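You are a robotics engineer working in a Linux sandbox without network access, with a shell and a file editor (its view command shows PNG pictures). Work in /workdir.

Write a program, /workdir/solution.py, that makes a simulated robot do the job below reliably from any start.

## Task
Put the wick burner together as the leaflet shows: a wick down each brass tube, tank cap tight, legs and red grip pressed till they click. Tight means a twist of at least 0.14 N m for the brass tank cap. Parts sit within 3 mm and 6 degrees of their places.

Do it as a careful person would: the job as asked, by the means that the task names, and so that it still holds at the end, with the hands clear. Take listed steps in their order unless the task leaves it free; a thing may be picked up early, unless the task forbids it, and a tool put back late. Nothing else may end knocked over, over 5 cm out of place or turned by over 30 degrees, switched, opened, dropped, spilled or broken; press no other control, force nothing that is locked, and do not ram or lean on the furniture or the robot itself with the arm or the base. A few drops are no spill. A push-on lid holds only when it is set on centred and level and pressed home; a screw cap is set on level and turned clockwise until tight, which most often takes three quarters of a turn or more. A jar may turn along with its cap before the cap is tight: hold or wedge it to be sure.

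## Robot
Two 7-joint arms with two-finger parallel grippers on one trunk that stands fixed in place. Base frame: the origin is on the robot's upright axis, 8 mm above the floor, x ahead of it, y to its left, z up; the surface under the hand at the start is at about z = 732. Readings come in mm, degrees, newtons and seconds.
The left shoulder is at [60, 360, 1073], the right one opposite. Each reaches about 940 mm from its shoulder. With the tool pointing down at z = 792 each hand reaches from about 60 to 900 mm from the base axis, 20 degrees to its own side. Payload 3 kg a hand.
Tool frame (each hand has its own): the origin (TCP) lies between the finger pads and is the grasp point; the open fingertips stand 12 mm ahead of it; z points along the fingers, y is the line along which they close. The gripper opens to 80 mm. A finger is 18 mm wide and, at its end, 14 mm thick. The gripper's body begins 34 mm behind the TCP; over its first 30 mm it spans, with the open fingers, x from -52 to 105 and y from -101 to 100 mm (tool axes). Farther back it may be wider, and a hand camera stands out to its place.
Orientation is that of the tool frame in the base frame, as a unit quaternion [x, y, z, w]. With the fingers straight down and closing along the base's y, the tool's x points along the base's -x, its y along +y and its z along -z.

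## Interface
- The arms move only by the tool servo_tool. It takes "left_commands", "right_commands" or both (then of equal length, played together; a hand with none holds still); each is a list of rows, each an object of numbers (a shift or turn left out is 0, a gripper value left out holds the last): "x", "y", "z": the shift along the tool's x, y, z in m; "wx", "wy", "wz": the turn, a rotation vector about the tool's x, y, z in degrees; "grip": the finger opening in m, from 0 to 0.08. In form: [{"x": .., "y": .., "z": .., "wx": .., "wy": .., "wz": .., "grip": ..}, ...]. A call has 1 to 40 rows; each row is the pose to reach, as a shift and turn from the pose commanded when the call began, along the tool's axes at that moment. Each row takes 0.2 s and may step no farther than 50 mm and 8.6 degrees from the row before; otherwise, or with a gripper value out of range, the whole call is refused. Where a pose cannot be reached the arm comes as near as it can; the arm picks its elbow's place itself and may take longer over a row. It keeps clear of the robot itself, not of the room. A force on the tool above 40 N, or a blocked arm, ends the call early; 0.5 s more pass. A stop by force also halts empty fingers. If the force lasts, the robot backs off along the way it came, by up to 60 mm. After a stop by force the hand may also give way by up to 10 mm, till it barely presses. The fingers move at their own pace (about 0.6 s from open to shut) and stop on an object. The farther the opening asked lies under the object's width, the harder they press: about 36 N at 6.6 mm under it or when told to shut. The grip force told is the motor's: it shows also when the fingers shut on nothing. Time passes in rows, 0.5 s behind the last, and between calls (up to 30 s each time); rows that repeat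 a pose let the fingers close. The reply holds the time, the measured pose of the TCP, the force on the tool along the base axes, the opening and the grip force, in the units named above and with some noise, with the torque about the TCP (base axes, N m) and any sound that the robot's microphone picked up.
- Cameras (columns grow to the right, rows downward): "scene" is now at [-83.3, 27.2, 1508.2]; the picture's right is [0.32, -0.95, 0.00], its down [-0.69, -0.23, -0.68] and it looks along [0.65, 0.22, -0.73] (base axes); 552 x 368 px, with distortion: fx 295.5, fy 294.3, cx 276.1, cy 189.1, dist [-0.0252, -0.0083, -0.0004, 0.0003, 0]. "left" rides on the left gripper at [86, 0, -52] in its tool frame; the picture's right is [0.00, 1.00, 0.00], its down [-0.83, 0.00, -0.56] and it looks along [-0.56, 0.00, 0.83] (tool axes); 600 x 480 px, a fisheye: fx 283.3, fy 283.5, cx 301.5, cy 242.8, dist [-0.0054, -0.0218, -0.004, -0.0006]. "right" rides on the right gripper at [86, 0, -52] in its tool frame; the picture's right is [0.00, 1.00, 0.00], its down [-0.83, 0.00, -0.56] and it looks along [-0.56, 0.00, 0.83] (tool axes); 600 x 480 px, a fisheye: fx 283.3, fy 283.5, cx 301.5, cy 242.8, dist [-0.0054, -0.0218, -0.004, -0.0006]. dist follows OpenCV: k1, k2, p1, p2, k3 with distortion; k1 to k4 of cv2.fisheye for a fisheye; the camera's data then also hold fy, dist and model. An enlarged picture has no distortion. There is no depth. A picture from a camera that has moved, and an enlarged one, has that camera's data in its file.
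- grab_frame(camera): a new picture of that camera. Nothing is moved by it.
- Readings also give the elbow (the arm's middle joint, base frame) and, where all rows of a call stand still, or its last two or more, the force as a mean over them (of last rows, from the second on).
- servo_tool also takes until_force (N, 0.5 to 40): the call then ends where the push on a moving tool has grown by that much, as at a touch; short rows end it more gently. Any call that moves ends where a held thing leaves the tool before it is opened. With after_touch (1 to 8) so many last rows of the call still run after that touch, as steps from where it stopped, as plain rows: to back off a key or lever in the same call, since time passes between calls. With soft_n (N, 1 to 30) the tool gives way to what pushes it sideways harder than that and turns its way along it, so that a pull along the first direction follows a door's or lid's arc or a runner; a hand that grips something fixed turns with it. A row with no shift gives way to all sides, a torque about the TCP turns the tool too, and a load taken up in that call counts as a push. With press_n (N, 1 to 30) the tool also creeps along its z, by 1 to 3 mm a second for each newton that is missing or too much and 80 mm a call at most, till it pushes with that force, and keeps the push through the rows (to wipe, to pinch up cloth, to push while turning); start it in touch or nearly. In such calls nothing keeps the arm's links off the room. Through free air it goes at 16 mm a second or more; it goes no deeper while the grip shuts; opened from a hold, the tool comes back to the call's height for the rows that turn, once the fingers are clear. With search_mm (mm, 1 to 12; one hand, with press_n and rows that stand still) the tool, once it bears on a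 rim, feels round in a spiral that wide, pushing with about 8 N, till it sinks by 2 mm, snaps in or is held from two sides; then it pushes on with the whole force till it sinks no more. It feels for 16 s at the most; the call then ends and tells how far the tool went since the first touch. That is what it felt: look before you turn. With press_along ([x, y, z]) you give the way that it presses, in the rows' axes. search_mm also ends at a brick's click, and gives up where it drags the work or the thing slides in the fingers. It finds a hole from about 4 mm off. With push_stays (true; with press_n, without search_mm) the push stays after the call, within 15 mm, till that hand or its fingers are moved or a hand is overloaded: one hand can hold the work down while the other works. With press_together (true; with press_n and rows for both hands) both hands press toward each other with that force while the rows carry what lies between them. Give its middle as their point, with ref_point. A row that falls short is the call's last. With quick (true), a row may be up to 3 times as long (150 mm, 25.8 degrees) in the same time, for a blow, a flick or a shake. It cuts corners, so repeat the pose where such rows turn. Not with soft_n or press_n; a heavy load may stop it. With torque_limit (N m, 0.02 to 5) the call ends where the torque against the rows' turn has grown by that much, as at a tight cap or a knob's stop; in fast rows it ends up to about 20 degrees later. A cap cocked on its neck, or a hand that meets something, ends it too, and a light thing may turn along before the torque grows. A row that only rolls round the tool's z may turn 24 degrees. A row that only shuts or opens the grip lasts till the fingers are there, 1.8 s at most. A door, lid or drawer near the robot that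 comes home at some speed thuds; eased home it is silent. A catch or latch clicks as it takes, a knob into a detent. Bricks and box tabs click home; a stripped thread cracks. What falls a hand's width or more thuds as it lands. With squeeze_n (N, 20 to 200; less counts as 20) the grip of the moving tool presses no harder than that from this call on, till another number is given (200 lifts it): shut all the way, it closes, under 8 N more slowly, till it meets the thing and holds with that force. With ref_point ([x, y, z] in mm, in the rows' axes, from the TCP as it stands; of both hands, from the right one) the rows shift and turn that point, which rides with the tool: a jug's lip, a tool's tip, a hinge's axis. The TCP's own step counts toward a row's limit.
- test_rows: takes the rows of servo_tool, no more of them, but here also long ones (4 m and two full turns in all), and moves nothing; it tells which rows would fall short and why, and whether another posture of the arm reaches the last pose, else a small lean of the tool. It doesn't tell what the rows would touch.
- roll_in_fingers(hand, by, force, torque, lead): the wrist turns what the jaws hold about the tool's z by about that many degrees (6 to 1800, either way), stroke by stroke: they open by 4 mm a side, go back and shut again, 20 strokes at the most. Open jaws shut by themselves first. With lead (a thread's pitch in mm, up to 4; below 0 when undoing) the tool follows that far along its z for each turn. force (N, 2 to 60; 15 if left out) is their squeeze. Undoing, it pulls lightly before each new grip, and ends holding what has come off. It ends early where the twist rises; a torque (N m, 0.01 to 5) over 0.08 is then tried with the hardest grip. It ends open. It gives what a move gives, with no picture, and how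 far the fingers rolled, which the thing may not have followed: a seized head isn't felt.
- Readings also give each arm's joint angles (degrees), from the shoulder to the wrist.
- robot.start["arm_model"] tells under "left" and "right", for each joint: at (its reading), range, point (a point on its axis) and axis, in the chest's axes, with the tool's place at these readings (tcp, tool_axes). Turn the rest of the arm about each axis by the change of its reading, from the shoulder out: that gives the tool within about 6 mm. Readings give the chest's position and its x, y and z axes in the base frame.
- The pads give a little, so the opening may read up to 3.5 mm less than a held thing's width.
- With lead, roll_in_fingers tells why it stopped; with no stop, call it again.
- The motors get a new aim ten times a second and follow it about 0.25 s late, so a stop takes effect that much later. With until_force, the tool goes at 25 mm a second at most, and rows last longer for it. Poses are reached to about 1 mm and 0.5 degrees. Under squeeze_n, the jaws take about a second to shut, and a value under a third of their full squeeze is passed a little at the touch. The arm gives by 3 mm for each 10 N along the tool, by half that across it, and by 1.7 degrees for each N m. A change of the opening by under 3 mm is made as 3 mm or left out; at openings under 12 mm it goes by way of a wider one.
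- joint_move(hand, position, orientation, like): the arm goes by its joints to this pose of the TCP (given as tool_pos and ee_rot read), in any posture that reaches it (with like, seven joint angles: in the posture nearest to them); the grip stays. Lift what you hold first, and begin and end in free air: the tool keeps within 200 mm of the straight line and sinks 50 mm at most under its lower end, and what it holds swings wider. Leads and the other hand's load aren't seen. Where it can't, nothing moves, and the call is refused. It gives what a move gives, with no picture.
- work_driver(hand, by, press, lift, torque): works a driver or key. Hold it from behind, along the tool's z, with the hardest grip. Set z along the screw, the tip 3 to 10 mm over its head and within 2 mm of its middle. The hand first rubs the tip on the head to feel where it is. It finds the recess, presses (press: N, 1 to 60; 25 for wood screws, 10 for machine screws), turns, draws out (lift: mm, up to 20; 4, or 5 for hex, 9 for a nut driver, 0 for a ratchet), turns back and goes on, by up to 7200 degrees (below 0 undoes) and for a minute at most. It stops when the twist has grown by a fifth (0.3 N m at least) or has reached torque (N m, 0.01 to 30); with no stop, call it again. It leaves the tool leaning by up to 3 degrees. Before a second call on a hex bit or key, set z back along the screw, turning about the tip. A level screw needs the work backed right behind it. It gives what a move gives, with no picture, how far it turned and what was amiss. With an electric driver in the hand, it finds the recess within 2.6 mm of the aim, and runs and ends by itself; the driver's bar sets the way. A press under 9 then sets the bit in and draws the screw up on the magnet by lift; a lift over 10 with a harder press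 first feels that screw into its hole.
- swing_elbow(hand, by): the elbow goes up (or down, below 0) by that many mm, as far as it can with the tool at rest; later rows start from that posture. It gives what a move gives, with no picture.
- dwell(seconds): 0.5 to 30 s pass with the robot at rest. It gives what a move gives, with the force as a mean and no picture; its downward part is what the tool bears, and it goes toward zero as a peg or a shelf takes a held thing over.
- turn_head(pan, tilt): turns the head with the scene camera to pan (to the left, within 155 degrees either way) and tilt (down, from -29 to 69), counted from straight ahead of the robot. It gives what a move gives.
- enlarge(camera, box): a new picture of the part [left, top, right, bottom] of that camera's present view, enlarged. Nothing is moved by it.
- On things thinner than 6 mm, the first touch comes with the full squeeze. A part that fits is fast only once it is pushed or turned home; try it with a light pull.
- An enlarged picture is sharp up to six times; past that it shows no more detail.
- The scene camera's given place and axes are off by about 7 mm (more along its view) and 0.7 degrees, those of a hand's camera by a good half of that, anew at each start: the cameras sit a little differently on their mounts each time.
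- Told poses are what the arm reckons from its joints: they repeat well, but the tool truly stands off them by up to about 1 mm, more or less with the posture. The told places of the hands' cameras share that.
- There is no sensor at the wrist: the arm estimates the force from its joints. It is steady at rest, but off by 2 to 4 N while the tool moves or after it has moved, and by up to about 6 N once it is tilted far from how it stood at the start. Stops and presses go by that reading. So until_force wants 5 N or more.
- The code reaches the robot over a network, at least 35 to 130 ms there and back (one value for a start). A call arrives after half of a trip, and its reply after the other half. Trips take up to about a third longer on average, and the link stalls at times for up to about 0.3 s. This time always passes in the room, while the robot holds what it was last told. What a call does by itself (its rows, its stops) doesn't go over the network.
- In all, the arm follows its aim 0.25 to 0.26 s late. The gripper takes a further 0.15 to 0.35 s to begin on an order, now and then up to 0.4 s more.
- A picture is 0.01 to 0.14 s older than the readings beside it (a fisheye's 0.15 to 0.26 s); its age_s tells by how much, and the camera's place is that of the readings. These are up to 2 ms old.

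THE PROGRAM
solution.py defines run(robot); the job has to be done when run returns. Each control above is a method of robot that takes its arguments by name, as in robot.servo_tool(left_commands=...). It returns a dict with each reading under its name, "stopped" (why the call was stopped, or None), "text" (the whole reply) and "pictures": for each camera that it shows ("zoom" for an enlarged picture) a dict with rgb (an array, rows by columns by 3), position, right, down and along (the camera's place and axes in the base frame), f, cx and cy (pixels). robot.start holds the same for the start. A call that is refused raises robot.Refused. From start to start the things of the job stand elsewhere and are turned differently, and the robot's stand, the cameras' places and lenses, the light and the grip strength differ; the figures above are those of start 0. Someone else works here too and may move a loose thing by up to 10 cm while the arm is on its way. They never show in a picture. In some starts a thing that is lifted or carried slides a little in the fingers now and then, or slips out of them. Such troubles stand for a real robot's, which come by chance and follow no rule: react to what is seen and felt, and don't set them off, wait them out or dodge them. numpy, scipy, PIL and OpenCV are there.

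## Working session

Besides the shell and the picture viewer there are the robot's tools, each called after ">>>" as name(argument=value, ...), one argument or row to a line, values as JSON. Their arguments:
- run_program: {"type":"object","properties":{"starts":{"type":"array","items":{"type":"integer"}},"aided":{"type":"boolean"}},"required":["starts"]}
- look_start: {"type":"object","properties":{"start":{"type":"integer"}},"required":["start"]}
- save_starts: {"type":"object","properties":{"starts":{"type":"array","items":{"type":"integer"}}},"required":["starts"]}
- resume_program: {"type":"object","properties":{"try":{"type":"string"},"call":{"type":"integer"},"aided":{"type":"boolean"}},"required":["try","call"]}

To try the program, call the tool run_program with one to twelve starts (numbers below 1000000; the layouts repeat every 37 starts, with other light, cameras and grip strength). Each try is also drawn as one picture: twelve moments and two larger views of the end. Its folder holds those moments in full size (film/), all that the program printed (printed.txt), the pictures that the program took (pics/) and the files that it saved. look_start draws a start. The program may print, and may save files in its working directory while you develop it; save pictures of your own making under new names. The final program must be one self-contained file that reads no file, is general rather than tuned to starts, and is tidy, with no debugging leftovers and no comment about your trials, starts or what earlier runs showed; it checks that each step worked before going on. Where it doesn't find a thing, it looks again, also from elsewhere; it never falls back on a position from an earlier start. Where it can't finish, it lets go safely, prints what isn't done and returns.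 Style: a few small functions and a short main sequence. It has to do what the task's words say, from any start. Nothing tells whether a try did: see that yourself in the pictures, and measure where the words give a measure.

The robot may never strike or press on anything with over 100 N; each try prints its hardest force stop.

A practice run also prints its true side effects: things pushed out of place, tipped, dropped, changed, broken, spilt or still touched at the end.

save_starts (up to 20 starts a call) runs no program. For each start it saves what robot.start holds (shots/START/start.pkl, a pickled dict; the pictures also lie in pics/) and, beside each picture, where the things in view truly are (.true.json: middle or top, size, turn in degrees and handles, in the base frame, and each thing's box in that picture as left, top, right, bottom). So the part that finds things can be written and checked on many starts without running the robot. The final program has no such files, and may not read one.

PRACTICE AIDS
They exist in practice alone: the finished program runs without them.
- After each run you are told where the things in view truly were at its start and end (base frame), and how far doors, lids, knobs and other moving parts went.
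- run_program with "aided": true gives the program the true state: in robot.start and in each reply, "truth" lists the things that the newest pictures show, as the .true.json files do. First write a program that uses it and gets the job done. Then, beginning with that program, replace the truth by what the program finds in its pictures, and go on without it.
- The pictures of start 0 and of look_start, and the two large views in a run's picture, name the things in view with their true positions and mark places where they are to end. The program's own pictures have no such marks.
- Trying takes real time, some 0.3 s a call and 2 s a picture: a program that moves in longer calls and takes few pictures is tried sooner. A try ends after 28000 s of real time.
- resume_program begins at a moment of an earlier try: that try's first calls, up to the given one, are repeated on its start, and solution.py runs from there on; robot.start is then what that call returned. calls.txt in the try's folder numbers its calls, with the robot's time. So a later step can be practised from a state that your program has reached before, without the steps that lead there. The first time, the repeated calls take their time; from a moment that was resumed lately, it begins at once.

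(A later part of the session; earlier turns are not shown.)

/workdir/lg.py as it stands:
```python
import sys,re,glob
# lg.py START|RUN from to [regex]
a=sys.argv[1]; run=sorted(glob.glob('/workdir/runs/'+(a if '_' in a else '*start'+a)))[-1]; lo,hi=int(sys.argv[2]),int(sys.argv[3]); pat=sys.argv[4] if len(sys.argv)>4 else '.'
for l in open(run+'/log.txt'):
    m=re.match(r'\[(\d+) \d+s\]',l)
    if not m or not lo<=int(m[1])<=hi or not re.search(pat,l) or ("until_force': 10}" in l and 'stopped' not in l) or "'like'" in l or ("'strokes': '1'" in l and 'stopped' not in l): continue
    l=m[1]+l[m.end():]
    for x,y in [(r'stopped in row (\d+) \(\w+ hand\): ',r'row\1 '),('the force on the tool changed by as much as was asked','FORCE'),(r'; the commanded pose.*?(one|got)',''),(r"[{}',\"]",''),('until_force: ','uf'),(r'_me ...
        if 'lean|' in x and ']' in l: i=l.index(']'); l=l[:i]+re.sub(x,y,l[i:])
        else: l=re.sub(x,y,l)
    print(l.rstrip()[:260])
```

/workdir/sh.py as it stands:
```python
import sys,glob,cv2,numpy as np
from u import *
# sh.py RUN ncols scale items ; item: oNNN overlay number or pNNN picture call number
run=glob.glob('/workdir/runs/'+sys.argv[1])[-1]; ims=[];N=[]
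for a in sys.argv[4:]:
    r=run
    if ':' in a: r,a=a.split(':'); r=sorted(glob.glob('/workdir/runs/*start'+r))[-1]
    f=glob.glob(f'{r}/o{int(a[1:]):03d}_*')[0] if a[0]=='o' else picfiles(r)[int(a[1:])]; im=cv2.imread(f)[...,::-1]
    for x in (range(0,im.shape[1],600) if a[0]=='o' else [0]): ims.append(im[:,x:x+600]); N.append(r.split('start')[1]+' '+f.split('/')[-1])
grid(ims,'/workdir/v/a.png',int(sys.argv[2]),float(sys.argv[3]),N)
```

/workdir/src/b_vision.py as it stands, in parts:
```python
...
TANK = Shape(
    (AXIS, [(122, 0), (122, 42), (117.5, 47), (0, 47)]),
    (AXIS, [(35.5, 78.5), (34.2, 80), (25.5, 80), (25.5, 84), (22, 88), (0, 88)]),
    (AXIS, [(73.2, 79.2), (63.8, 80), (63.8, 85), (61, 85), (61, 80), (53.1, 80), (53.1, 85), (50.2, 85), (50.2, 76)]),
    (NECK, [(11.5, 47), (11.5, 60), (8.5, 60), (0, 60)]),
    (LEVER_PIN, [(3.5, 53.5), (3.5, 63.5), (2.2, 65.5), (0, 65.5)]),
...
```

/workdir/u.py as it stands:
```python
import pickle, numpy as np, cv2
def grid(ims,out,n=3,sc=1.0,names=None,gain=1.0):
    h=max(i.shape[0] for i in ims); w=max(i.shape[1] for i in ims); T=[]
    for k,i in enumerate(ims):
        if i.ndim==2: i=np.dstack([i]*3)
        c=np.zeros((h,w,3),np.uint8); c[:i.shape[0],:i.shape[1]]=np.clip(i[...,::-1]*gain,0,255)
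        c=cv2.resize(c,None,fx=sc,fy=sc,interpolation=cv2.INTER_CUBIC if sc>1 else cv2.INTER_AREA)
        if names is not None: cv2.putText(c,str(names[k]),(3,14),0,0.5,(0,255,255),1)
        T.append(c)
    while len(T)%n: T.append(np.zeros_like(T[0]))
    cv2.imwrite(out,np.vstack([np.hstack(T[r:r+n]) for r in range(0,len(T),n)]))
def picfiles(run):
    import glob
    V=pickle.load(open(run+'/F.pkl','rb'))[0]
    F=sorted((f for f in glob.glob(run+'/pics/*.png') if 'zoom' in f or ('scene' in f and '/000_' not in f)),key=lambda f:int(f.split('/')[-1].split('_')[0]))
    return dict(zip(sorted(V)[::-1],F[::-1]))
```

>>> run_program(
  starts=[26,28,29,30,32,33],
  aided=true,
)

```text
start 26: the program ran to its end; ended at 1019 s after 345 calls; force stops 0; side effects: none; picture: runs/029_start26/film.png
truly, at the start (base frame, mm): wick burner tank middle [687.0, -290.0, 780.0], turned -90.0 degrees; cotton wick middle [580.0, 157.0, 771.0], turned -8.0 degrees; cotton wick middle [609.0, 152.0, 771.0], turned -8.0 degrees; cotton wick middle [639.0, 148.0, 771.0], turned -8.0 degrees; cotton wick middle [669.0, 143.0, 771.0], turned -8.0 degrees; cotton wick middle [698.0, 139.0, 771.0], turned -8.0 degrees; cotton wick middle [728.0, 135.0, 771.0], turned -8.0 degrees; cotton wick middle [758.0, 130.0, 771.0], turned -8.0 degrees; cotton wick middle [787.0, 126.0, 771.0], turned -8.0 degrees; small pierced sleeve middle [555.0, -584.0, 778.0], turned 176.0 degrees; large pierced sleeve middle [682.0, -503.0, 778.0], turned 176.0 degrees; burner jacket middle [668.0, -653.0, 790.0], turned 176.0 degrees; flame spreader middle [556.0, -509.0, 759.0], turned 176.0 degrees; pan ring middle [605.0, 19.0, 758.0], turned -91.0 degrees; burner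 leg middle [512.0, -696.0, 823.0], turned 176.0 degrees; burner leg middle [561.0, -700.0, 823.0], turned 176.0 degrees
truly, at the end (base frame, mm): wick burner tank middle [687.0, -290.0, 780.0], turned -90.0 degrees; cotton wick middle [647.0, -273.0, 809.0], turned -166.0 degrees; cotton wick middle [726.0, -274.0, 809.0], turned -18.0 degrees; cotton wick middle [649.0, 58.0, 753.0], turned -4.0 degrees; cotton wick middle [669.0, 143.0, 771.0], turned -8.0 degrees; cotton wick middle [698.0, 139.0, 771.0], turned -8.0 degrees; cotton wick middle [728.0, 135.0, 771.0], turned -8.0 degrees; cotton wick middle [758.0, 130.0, 771.0], turned -8.0 degrees; cotton wick middle [787.0, 126.0, 771.0], turned -8.0 degrees; small pierced sleeve middle [555.0, -584.0, 778.0], turned 176.0 degrees; large pierced sleeve middle [682.0, -503.0, 778.0], turned 176.0 degrees; burner jacket middle [668.0, -653.0, 790.0], turned 176.0 degrees; flame spreader middle [556.0, -509.0, 759.0], turned 176.0 degrees; pan ring middle [605.0, 19.0, 758.0], turned -91.0 degrees; burner leg middle [512.0, -696.0, 823.0], turned 176.0 degrees; burner leg middle [561.0, -700.0, 823.0], turned 176.0 degrees
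54 DEV DROP
100 stopped in row 6 (left hand): the held thing left the tool; the comman
128 the wick is not where it should be
194 DEV DROP
262 DEV DROP
285 there is no way to bring the wick to its place
291 there is no way to bring the wick to its place
295 there is no way to bring the wick to its place
299 there is no way to bring the wick to its place
303 there is no way to bring the wick to its place
307 there is no way to bring the wick to its place
311 there is no way to bring the wick to its place
315 there is no way to bring the wick to its place
319 there is no way to bring the wick to its place
323 there is no way to bring the wick to its place
327 there is no way to bring the wick to its place
331 there is no way to bring the wick to its place
335 there is no way to bring the wick to its place
339 there is no way to bring the wick to its place
343 there is no way to bring the wick to its place
343 GAVE UP there is no way to bring the wick to its place
Stopped: DEV END. Not done: tank cap, red grip, small sleeve, flame spreader, large sleeve, jacket, leg, pan ring.

start 28: the program ran to its end; ended at 863 s after 271 calls; force stops 0; side effects: none; picture: runs/029_start28/film.png
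truly, at the start (base frame, mm): wick burner tank middle [636.0, -298.0, 780.0], turned -107.0 degrees; cotton wick middle [619.0, 130.0, 771.0], turned -11.0 degrees; cotton wick middle [649.0, 125.0, 771.0], turned -11.0 degrees; cotton wick middle [678.0, 119.0, 771.0], turned -11.0 degrees; cotton wick middle [708.0, 113.0, 771.0], turned -11.0 degrees; cotton wick middle [737.0, 107.0, 771.0], turned -11.0 degrees; cotton wick middle [767.0, 101.0, 771.0], turned -11.0 degrees; cotton wick middle [796.0, 96.0, 771.0], turned -11.0 degrees; cotton wick middle [826.0, 90.0, 771.0], turned -11.0 degrees; small pierced sleeve middle [513.0, -595.0, 778.0], turned 169.0 degrees; large pierced sleeve middle [648.0, -529.0, 778.0], turned 169.0 degrees; burner jacket middle [617.0, -676.0, 790.0], turned 169.0 degrees; flame spreader middle [522.0, -520.0, 759.0], turned 169.0 degrees; pan ring middle [690.0, -53.0, 758.0], turned 169.0 degrees; burner leg middle [456.0, -701.0, 823.0], turned 169.0 degrees; burner leg middle [505.0, -710.0, 823.0], turned 169.0 degrees
truly, at the end (base frame, mm): wick burner tank middle [636.0, -298.0, 780.0], turned -107.0 degrees; cotton wick middle [609.0, -331.0, 809.0], turned 127.0 degrees; cotton wick middle [603.0, -271.0, 809.0], turned -26.0 degrees; cotton wick middle [677.0, -295.0, 820.0], turned -178.0 degrees; cotton wick middle [708.0, 113.0, 771.0], turned -11.0 degrees; cotton wick middle [737.0, 107.0, 771.0], turned -11.0 degrees; cotton wick middle [767.0, 101.0, 771.0], turned -11.0 degrees; cotton wick middle [796.0, 96.0, 771.0], turned -11.0 degrees; cotton wick middle [826.0, 90.0, 771.0], turned -11.0 degrees; small pierced sleeve middle [513.0, -595.0, 778.0], turned 169.0 degrees; large pierced sleeve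 middle [648.0, -529.0, 778.0], turned 169.0 degrees; burner jacket middle [617.0, -676.0, 790.0], turned 169.0 degrees; flame spreader middle [522.0, -520.0, 759.0], turned 169.0 degrees; pan ring middle [690.0, -53.0, 758.0], turned 169.0 degrees; burner leg middle [456.0, -701.0, 823.0], turned 169.0 degrees; burner leg middle [505.0, -710.0, 823.0], turned 169.0 degrees
57 DEV DROP
132 DEV DROP
194 DEV DROP
205 there is no way to bring the wick to its place
209 there is no way to bring the wick to its place
213 there is no way to bring the wick to its place
217 there is no way to bring the wick to its place
221 there is no way to bring the wick to its place
225 there is no way to bring the wick to its place
229 there is no way to bring the wick to its place
233 there is no way to bring the wick to its place
237 there is no way to bring the wick to its place
241 there is no way to bring the wick to its place
245 there is no way to bring the wick to its place
249 there is no way to bring the wick to its place
253 there is no way to bring the wick to its place
257 there is no way to bring the wick to its place
261 there is no way to bring the wick to its place
265 there is no way to bring the wick to its place
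269 there is no way to bring the wick to its place
269 GAVE UP there is no way to bring the wick to its place
Stopped: DEV END. Not done: tank cap, red grip, small sleeve, flame spreader, large sleeve, jacket, leg, pan ring.

start 29: the program ran to its end; ended at 1453 s after 515 calls; force stops 0; side effects: none; picture: runs/029_start29/film.png
truly, at the start (base frame, mm): wick burner tank middle [752.0, -66.0, 783.0], turned -171.0 degrees; cotton wick middle [523.0, 309.0, 774.0], turned 10.0 degrees; cotton wick middle [553.0, 314.0, 774.0], turned 10.0 degrees; cotton wick middle [582.0, 319.0, 774.0], turned 10.0 degrees; cotton wick middle [612.0, 325.0, 774.0], turned 10.0 degrees; cotton wick middle [641.0, 330.0, 774.0], turned 10.0 degrees; cotton wick middle [671.0, 335.0, 774.0], turned 10.0 degrees; cotton wick middle [700.0, 341.0, 774.0], turned 10.0 degrees; cotton wick middle [730.0, 346.0, 774.0], turned 10.0 degrees; small pierced sleeve middle [688.0, -405.0, 781.0], turned -170.0 degrees; large pierced sleeve middle [790.0, -295.0, 781.0], turned -170.0 degrees; burner jacket middle [815.0, -443.0, 793.0], turned -170.0 degrees; flame spreader middle [670.0, -332.0, 763.0], turned -170.0 degrees; pan ring middle [656.0, 164.0, 761.0], turned -170.0 degrees; burner leg middle [674.0, -525.0, 827.0], turned -170.0 degrees; burner leg middle [723.0, -516.0, 827.0], turned -170.0 degrees
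truly, at the end (base frame, mm): wick burner tank middle [741.0, -17.0, 795.0], turned -170.0 degrees; cotton wick middle [700.0, -12.0, 826.0], turned 118.0 degrees; cotton wick middle [707.0, 76.0, 757.0], turned 7.0 degrees; cotton wick middle [582.0, 320.0, 774.0], turned 10.0 degrees; cotton wick middle [612.0, 325.0, 774.0], turned 10.0 degrees; cotton wick middle [641.0, 330.0, 774.0], turned 10.0 degrees; cotton wick middle [671.0, 336.0, 774.0], turned 10.0 degrees; cotton wick middle [700.0, 341.0, 774.0], turned 10.0 degrees; cotton wick middle [730.0, 346.0, 774.0], turned 10.0 degrees; small pierced sleeve middle [688.0, -405.0, 781.0], turned -170.0 degrees; large pierced sleeve middle [790.0, -295.0, 781.0], turned -170.0 degrees; burner jacket middle [815.0, -443.0, 793.0], turned -170.0 degrees; flame spreader middle [670.0, -332.0, 763.0], turned -170.0 degrees; pan ring middle [657.0, 166.0, 761.0], turned -171.0 degrees; burner leg middle [674.0, -525.0, 827.0], turned -170.0 degrees; burner leg middle [723.0, -516.0, 827.0], turned -170.0 degrees
70 DEV DROP
140 DEV DROP
177 the wick does not come away
210 the wick does not come away
244 stopped in row 7 (left hand): the held thing left the tool; the comman
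297 the wick does not come away
350 the wick does not come away
388 the wick does not come away
460 there is no way to bring the wick to its place
465 there is no way to bring the wick to its place
469 there is no way to bring the wick to its place
473 there is no way to bring the wick to its place
477 there is no way to bring the wick to its place
481 there is no way to bring the wick to its place
485 there is no way to bring the wick to its place
489 there is no way to bring the wick to its place
493 there is no way to bring the wick to its place
497 there is no way to bring the wick to its place
501 there is no way to bring the wick to its place
505 there is no way to bring the wick to its place
509 there is no way to bring the wick to its place
513 there is no way to bring the wick to its place
513 GAVE UP there is no way to bring the wick to its place
Stopped: DEV END. Not done: tank cap, red grip, small sleeve, flame spreader, large sleeve, jacket, leg, pan ring.

start 30: the program ran to its end; ended at 1252 s after 612 calls; force stops 0; side effects: none; picture: runs/029_start30/film.png
truly, at the start (base frame, mm): wick burner tank middle [731.0, -234.0, 793.0], turned -170.0 degrees; cotton wick middle [533.0, 177.0, 784.0], turned 8.0 degrees; cotton wick middle [562.0, 181.0, 784.0], turned 8.0 degrees; cotton wick middle [592.0, 185.0, 784.0], turned 8.0 degrees; cotton wick middle [622.0, 189.0, 784.0], turned 8.0 degrees; cotton wick middle [652.0, 193.0, 784.0], turned 8.0 degrees; cotton wick middle [681.0, 198.0, 784.0], turned 8.0 degrees; cotton wick middle [711.0, 202.0, 784.0], turned 8.0 degrees; cotton wick middle [741.0, 206.0, 784.0], turned 8.0 degrees; small pierced sleeve middle [679.0, -544.0, 791.0], turned -171.0 degrees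; large pierced sleeve middle [784.0, -436.0, 791.0], turned -171.0 degrees; burner jacket middle [833.0, -582.0, 803.0], turned 14.0 degrees; flame spreader middle [663.0, -470.0, 772.0], turned -171.0 degrees; pan ring middle [709.0, 48.0, 771.0], turned 6.0 degrees; burner leg middle [662.0, -663.0, 836.0], turned -171.0 degrees; burner leg middle [712.0, -655.0, 836.0], turned -171.0 degrees
truly, at the end (base frame, mm): wick burner tank middle [731.0, -234.0, 793.0], turned -170.0 degrees; cotton wick middle [695.0, -257.0, 822.0], turned 76.0 degrees; cotton wick middle [708.0, -198.0, 822.0], turned -159.0 degrees; cotton wick middle [689.0, -225.0, 822.0], turned -5.0 degrees; cotton wick middle [723.0, -276.0, 822.0], turned 36.0 degrees; cotton wick middle [766.0, -211.0, 822.0], turned -3.0 degrees; cotton wick middle [755.0, -270.0, 822.0], turned -22.0 degrees; cotton wick middle [773.0, -243.0, 822.0], turned -1.0 degrees; cotton wick middle [740.0, -192.0, 822.0], turned -2.0 degrees; small pierced sleeve middle [679.0, -544.0, 791.0], turned -171.0 degrees; large pierced sleeve middle [784.0, -436.0, 791.0], turned -171.0 degrees; burner jacket middle [833.0, -582.0, 803.0], turned 14.0 degrees; flame spreader middle [663.0, -470.0, 772.0], turned -171.0 degrees; pan ring middle [708.0, 48.0, 771.0], turned 6.0 degrees; burner leg middle [662.0, -663.0, 836.0], turned -171.0 degrees; burner leg middle [712.0, -655.0, 836.0], turned -171.0 degrees
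54 DEV DROP
83 something is in the way at the wick
146 DEV DROP
256 DEV DROP
328 DEV DROP
411 DEV DROP
506 DEV DROP
609 GAVE UP DEV DROP
Stopped: DEV END. Not done: tank cap, red grip, small sleeve, flame spreader, large sleeve, jacket, leg, pan ring.

start 32: the program ran to its end; ended at 1083 s after 402 calls; force stops 0; side effects: none; picture: runs/029_start32/film.png
truly, at the start (base frame, mm): wick burner tank middle [694.0, -177.0, 781.0], turned -85.0 degrees; cotton wick middle [550.0, 246.0, 772.0], turned 2.0 degrees; cotton wick middle [580.0, 247.0, 772.0], turned 2.0 degrees; cotton wick middle [610.0, 248.0, 772.0], turned 2.0 degrees; cotton wick middle [640.0, 249.0, 772.0], turned 2.0 degrees; cotton wick middle [670.0, 251.0, 772.0], turned 2.0 degrees; cotton wick middle [700.0, 252.0, 772.0], turned 2.0 degrees; cotton wick middle [730.0, 253.0, 772.0], turned 2.0 degrees; cotton wick middle [760.0, 254.0, 772.0], turned 2.0 degrees; small pierced sleeve middle [611.0, -484.0, 779.0], turned -178.0 degrees; large pierced sleeve middle [727.0, -390.0, 779.0], turned -178.0 degrees; burner jacket middle [731.0, -540.0, 791.0], turned -178.0 degrees; flame spreader middle [603.0, -409.0, 761.0], turned -178.0 degrees; pan ring middle [698.0, 73.0, 759.0], turned 90.0 degrees; burner leg middle [580.0, -600.0, 825.0], turned -178.0 degrees; burner leg middle [630.0, -598.0, 825.0], turned -178.0 degrees
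truly, at the end (base frame, mm): wick burner tank middle [694.0, -177.0, 781.0], turned -85.0 degrees; cotton wick middle [655.0, -197.0, 810.0], turned -13.0 degrees; cotton wick middle [653.0, -164.0, 810.0], turned -8.0 degrees; cotton wick middle [674.0, -138.0, 810.0], turned 70.0 degrees; cotton wick middle [680.0, -218.0, 810.0], turned 2.0 degrees; cotton wick middle [734.0, -28.0, 749.0], turned -50.0 degrees; cotton wick middle [700.0, 252.0, 772.0], turned 2.0 degrees; cotton wick middle [730.0, 253.0, 772.0], turned 2.0 degrees; cotton wick middle [760.0, 254.0, 772.0], turned 2.0 degrees; small pierced sleeve middle [611.0, -484.0, 779.0], turned -178.0 degrees; large pierced sleeve middle [727.0, -390.0, 779.0], turned -178.0 degrees; burner jacket middle [731.0, -540.0, 791.0], turned -178.0 degrees; flame spreader middle [603.0, -409.0, 761.0], turned -178.0 degrees; pan ring middle [698.0, 72.0, 759.0], turned 90.0 degrees; burner leg middle [580.0, -600.0, 825.0], turned -178.0 degrees; burner leg middle [630.0, -598.0, 825.0], turned -178.0 degrees
57 DEV DROP
130 DEV DROP
203 DEV DROP
271 DEV DROP
330 DEV DROP
360 there is no way to bring the wick to its place
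364 there is no way to bring the wick to its place
368 there is no way to bring the wick to its place
372 there is no way to bring the wick to its place
376 there is no way to bring the wick to its place
380 there is no way to bring the wick to its place
384 there is no way to bring the wick to its place
388 there is no way to bring the wick to its place
392 there is no way to bring the wick to its place
396 there is no way to bring the wick to its place
400 there is no way to bring the wick to its place
400 GAVE UP there is no way to bring the wick to its place
Stopped: DEV END. Not done: tank cap, red grip, small sleeve, flame spreader, large sleeve, jacket, leg, pan ring.

start 33: the program ran to its end; ended at 1996 s after 702 calls; force stops 0; side effects: none; picture: runs/029_start33/film.png
truly, at the start (base frame, mm): wick burner tank middle [718.0, -248.0, 785.0], turned -89.0 degrees; cotton wick middle [585.0, 190.0, 776.0], turned -3.0 degrees; cotton wick middle [615.0, 189.0, 776.0], turned -3.0 degrees; cotton wick middle [645.0, 187.0, 776.0], turned -3.0 degrees; cotton wick middle [675.0, 186.0, 776.0], turned -3.0 degrees; cotton wick middle [705.0, 184.0, 776.0], turned -3.0 degrees; cotton wick middle [735.0, 182.0, 776.0], turned -3.0 degrees; cotton wick middle [765.0, 181.0, 776.0], turned -3.0 degrees; cotton wick middle [795.0, 179.0, 776.0], turned -3.0 degrees; small pierced sleeve middle [613.0, -549.0, 783.0], turned 179.0 degrees; large pierced sleeve middle [735.0, -462.0, 783.0], turned 179.0 degrees; burner jacket middle [730.0, -612.0, 795.0], turned 179.0 degrees; flame spreader middle [610.0, -474.0, 765.0], turned 179.0 degrees; pan ring middle [714.0, 7.0, 763.0], turned 82.0 degrees; burner leg middle [576.0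, -664.0, 829.0], turned 179.0 degrees; burner leg middle [626.0, -665.0, 829.0], turned 179.0 degrees
truly, at the end (base frame, mm): wick burner tank middle [704.0, -261.0, 785.0], turned -91.0 degrees; cotton wick middle [720.0, -301.0, 814.0], turned 156.0 degrees; cotton wick middle [702.0, -91.0, 766.0], turned -2.0 degrees; cotton wick middle [646.0, 187.0, 776.0], turned -3.0 degrees; cotton wick middle [676.0, 185.0, 776.0], turned -3.0 degrees; cotton wick middle [706.0, 184.0, 776.0], turned -3.0 degrees; cotton wick middle [736.0, 182.0, 776.0], turned -3.0 degrees; cotton wick middle [766.0, 180.0, 776.0], turned -3.0 degrees; cotton wick middle [796.0, 179.0, 776.0], turned -3.0 degrees; small pierced sleeve middle [613.0, -549.0, 783.0], turned 179.0 degrees; large pierced sleeve middle [735.0, -462.0, 783.0], turned 179.0 degrees; burner jacket middle [730.0, -612.0, 795.0], turned 179.0 degrees; flame spreader middle [610.0, -474.0, 765.0], turned 179.0 degrees; pan ring middle [711.0, -276.0, 833.0], turned -132.0 degrees; burner leg middle [576.0, -664.0, 829.0], turned 179.0 degrees; burner leg middle [626.0, -665.0, 829.0], turned 179.0 degrees
54 DEV DROP
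127 DEV DROP
203 the wick does not go into its place
264 the burner is not where it should be
328 the wick does not go into its place
392 the wick does not go into its place
453 the burner is not where it should be
462 the wick is not in its place
476 the wick is not where it should be
517 something is in the way at the wick
544 something is in the way at the wick
612 the wick is not in the fingers as it should be
666 there is no way to bring the wick to its place
672 there is no way to bring the wick to its place
676 there is no way to bring the wick to its place
680 there is no way to bring the wick to its place
684 there is no way to bring the wick to its place
688 there is no way to bring the wick to its place
692 there is no way to bring the wick to its place
696 there is no way to bring the wick to its place
700 there is no way to bring the wick to its place
700 GAVE UP there is no way to bring the wick to its place
Stopped: DEV END. Not done: tank cap, red grip, small sleeve, flame spreader, large sleeve, jacket, leg, pan ring.
```

```bash
cd /workdir
python3 lg.py 029_start26 262 286 'seek|insp' | cut -c1-130; echo;  python3 lg.py 029_start28 194 206 'seek|insp' | cut -c1-130; echo; python3 lg.py 029_start32 330 361 'seek|insp'| cut -c1-130; echo; python3 lg.py 029_start33 127 175 'seek|insp|plan' | cut -c1-130; echo; python3 lg.py 029_start29 140 465 'seek|insp|plan|burner|SETB|200' | cut -c1-130; echo; python3 lg.py 029_start26 54 130 'seek|insp|plan|SETB|200|uf' | cut -c1-130
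```

```text
277 o045_inspect r111 [0.66 0.72] [594.9 18.6 743.8] lean 0.0
285 o046_inspect r3 [0.18 0.88] [650.6 83.1 748.6] lean 92.2

205 o035_inspect r3 [0.85 0.82] [677.5 -319.4 821.9] lean 90.7

345 o059_inspect r111 [0.66 0.66] [707.1 71.5 745.2] lean 0.0
351 o060_inspect r3 [0.61 0.21] [721.7 -44.9 743.6] lean 38.9
355 seek wick 0.65 [836. -77. 749.] 80 1
359 o061_inspect r3 [0.69 0.62] [837.7 -118.7 751.7] lean 91.8
359 seek wick 0.64 [806. -119. 827.] 81 0
359 seek wick 0.47 [680. -118. 818.] 80 0

140 o021_inspect r111 [0.68 0.73] [724.0 5.4 749.7] lean 0.0
146 o022_inspect r3 [0.75 0.14] [704.8 -92.6 740.0] lean 1.8
150 seek wick 0.56 [765. -0. 758.] 85 1
154 o023_inspect r3 [0.64 0.59] [764.1 -1.2 762.2] lean 89.8
154 seek wick 0.47 [649. -85. 746.] 91 0
154 seek wick 0.68 [703. -92. 744.] 0 0
154 plan wick cost 35 hop 13+13 right w7 weak0 tilts [40 -50]
155 plan wick cost 38 hop 16+12 left w7 weak0 tilts [40 -50]
158 plan wick cost 39 hop 14+15 right w7 weak0 tilts [-20 70]

140 SETBACK DEV DROP
145 o020_burner r122 [0.59 0.59] [751.8 -64.8 741.9] lean 0.0
153 o021_inspect r111 [0.67 0.71] [654.2 173.0 747.7] lean 0.0
161 o022_inspect r3 [0.49 0.52] [734.3 36.3 794.6] lean 95.6
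161 plan wick cost 42 hop 8+25 left w7 weak0 tilts [-4 80]
173 l t400 squeeze_n: 200 [737.7 24.9 804.7] F [0.9 0.4 0.6] op 9.7 31.4 [13.3 58.4 18.4 70.5 -16.9 52.8 -47.9]
177 SETBACK the wick does not come away
184 o025_burner r122 [0.60 0.60] [750.5 -66.0 742.2] lean 0.0
192 o026_inspect r3 [0.50 0.53] [744.2 -12.8 790.6] lean 83.9
192 plan wick cost 36 hop 22+4 left w7 weak0 tilts [54 -30]
200 o027 r3 [0.77] [743.4 -11.5 793.4] lean 86.3 d [-0.8 1.2 2.8] rot [-2.3 -0.1 -2.7]
206 l t470 squeeze_n: 200 [737.0 30.5 803.2] F [-1.7 -2.8 -2.3] op 9.9 30.8 [-7.1 60.0 34.9 87.1 52.9 30.4 60.5]
210 SETBACK the wick does not come away
218 o029_burner r122 [0.62 0.64] [751.8 -64.6 741.4] lean 0.0
226 o030_inspect r3 [0.46 0.57] [743.2 -10.9 790.2] lean 83.0
226 plan wick cost 36 hop 22+4 left w7 weak0 tilts [53 -30]
240 l t543 squeeze_n: 200 [738.5 33.7 801.8] F [-5.6 -3.1 -1.9] op 9.9 31.2 [-7.5 60.4 34.8 86.7 52.5 31.3 60.5]
244 SETBACK row7 the held thing left the tool
251 o033_burner r122 [0.52 0.51] [740.5 -15.1 752.4] lean 0.0
259 o034_inspect r111 [0.58 0.66] [654.3 173.2 747.2] lean 0.0
267 o035_inspect r3 [0.48 0.41] [692.3 26.4 844.1] lean 98.9
274 seek wick 0.71 [740. 146. 747.] 85 1
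281 o036_inspect r3 [0.72 0.48] [739.5 142.6 757.] lean 89.3
281 seek wick 0.69 [722. 89. 805.] 79 0
281 seek wick 0.63 [620. 147. 759.] 81 0
281 plan wick cost 59 hop 27+22 left w7 weak10 tilts [-19 70]
293 l t690 squeeze_n: 200 [698.2 158.5 768.2] F [0.9 -1.2 -0.7] op 8.8 21.7 [0.9 45.2 16.7 110.8 7.0 6.3 -15.9]
297 SETBACK the wick does not come away
304 o039_burner r122 [0.51 0.51] [739.7 -15.9 754.2] lean 0.0
312 o040_inspect r111 [0.61 0.66] [655.2 175.6 747.7] lean 0.0
319 o041_inspect r3 [0.69 0.39] [739.2 142.1 758.4] lean 90.6
326 seek wick 0.7 [694. 161. 760.] 86 1
333 o042_inspect r3 [0.73 0.47] [692.5 160.5 757.7] lean 89.9
333 seek wick 0.64 [649. 216. 767.] 84 0
333 plan wick cost 58 hop 32+15 right w7 weak10 tilts [40 -50]
346 r t827 squeeze_n: 200 [699.2 158.6 764.4] F [0.6 -0.7 9.4] op 5.9 30.6 [37.4 75.3 15.2 49.6 -68.5 55.1 -77.3]
350 SETBACK the wick does not come away
356 o045_burner r122 [0.51 0.51] [740.3 -16.7 753.6] lean 0.0
364 o046_inspect r111 [0.59 0.65] [655.3 174.9 747.3] lean 0.0
371 o047_inspect r3 [0.71 0.43] [739.5 141.8 757.2] lean 89.7
371 plan wick cost 50 hop 24+15 right w7 weak10 tilts [40 -50]
384 r t921 squeeze_n: 200 [697.7 158.4 764.5] F [3.8 2.9 7.9] op 5.9 31.1 [37.9 74.7 14.2 50.9 -69.5 54.7 -75.9]
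388 SETBACK the wick does not come away
394 o050_burner r122 [0.54 0.50] [742.5 -18.5 751.4] lean 0.0
402 o051_inspect r111 [0.56 0.69] [655.4 175.6 747.3] lean 0.0
409 o052_inspect r3 [0.61 0.44] [740.3 142.7 754.8] lean 90.1
416 seek wick 0.75 [696. 159. 758.] 85 1
423 o053_inspect r3 [0.68 0.41] [693.0 160.5 758.2] lean 90.5
423 seek wick 0.68 [648. 218. 759.] 68 1
431 o054_inspect r3 [0.74 0.34] [641.3 265.3 759.7] lean 90.3
437 seek wick 0.66 [913. -19. 753.] 82 1
443 o055_inspect r3 [0.56 0.50] [924.4 -72.8 750.3] lean 90.8
443 seek wick 0.6 [924. -20. 752.] 73 1
452 o056_inspect r3 [0.46 0.61] [927.2 -26.1 769.1] lean 28.3
452 seek wick 0.57 [899. 2. 765.] 75 1
460 o057_inspect r3 [0.69 0.54] [925.8 -82.4 750.7] lean 90.8
460 SETBACK there is no way to bring the wick to its place
465 o058_burner r122 [0.53 0.52] [741.5 -19.0 752.8] lean 0.0
465 SETBACK there is no way to bring the wick to its place

54 SETBACK DEV DROP
69 o008_inspect r111 [0.70 0.72] [595.1 18.6 743.3] lean 0.0
75 o009_inspect r3 [0.58 0.40] [616.2 -7.9 746.5] lean 87.1
79 seek wick 0.85 [565. -53. 756.] 96 1
83 o010_inspect r3 [0.81 0.86] [565.7 -53.0 755.6] lean 98.0
83 seek wick 0.7 [644. -61. 740.] 95 0
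83 plan wick cost 39 hop 17+12 left w7 weak0 tilts [32 -50]
96 l t264 squeeze_n: 200 [574.8 -48.4 766.8] F [-1.3 0.0 1.6] op 5.8 31.1 [19.5 49.5 27.9 99.5 -75.4 53.0 -52.5]
100 SETBACK row6 the held thing left the tool
115 o014_inspect r111 [0.67 0.69] [595.1 18.4 743.0] lean 0.0
121 o015_inspect r3 [0.80 0.21] [570.1 -50.5 744.4] lean 8.6
121 plan wick cost 16 hop 4+1 right w7 weak0 tilts [1 10]
128 SETBACK the wick is not where it should be
```

```bash
cd /workdir && python3 sh.py 029_start26 6 0.42 o46 28:o35 32:o60 32:o61 33:o22 33:o23 29:o22 29:o26 29:o33 29:o57 26:o15 26:o14
```

```text
(no output)
```

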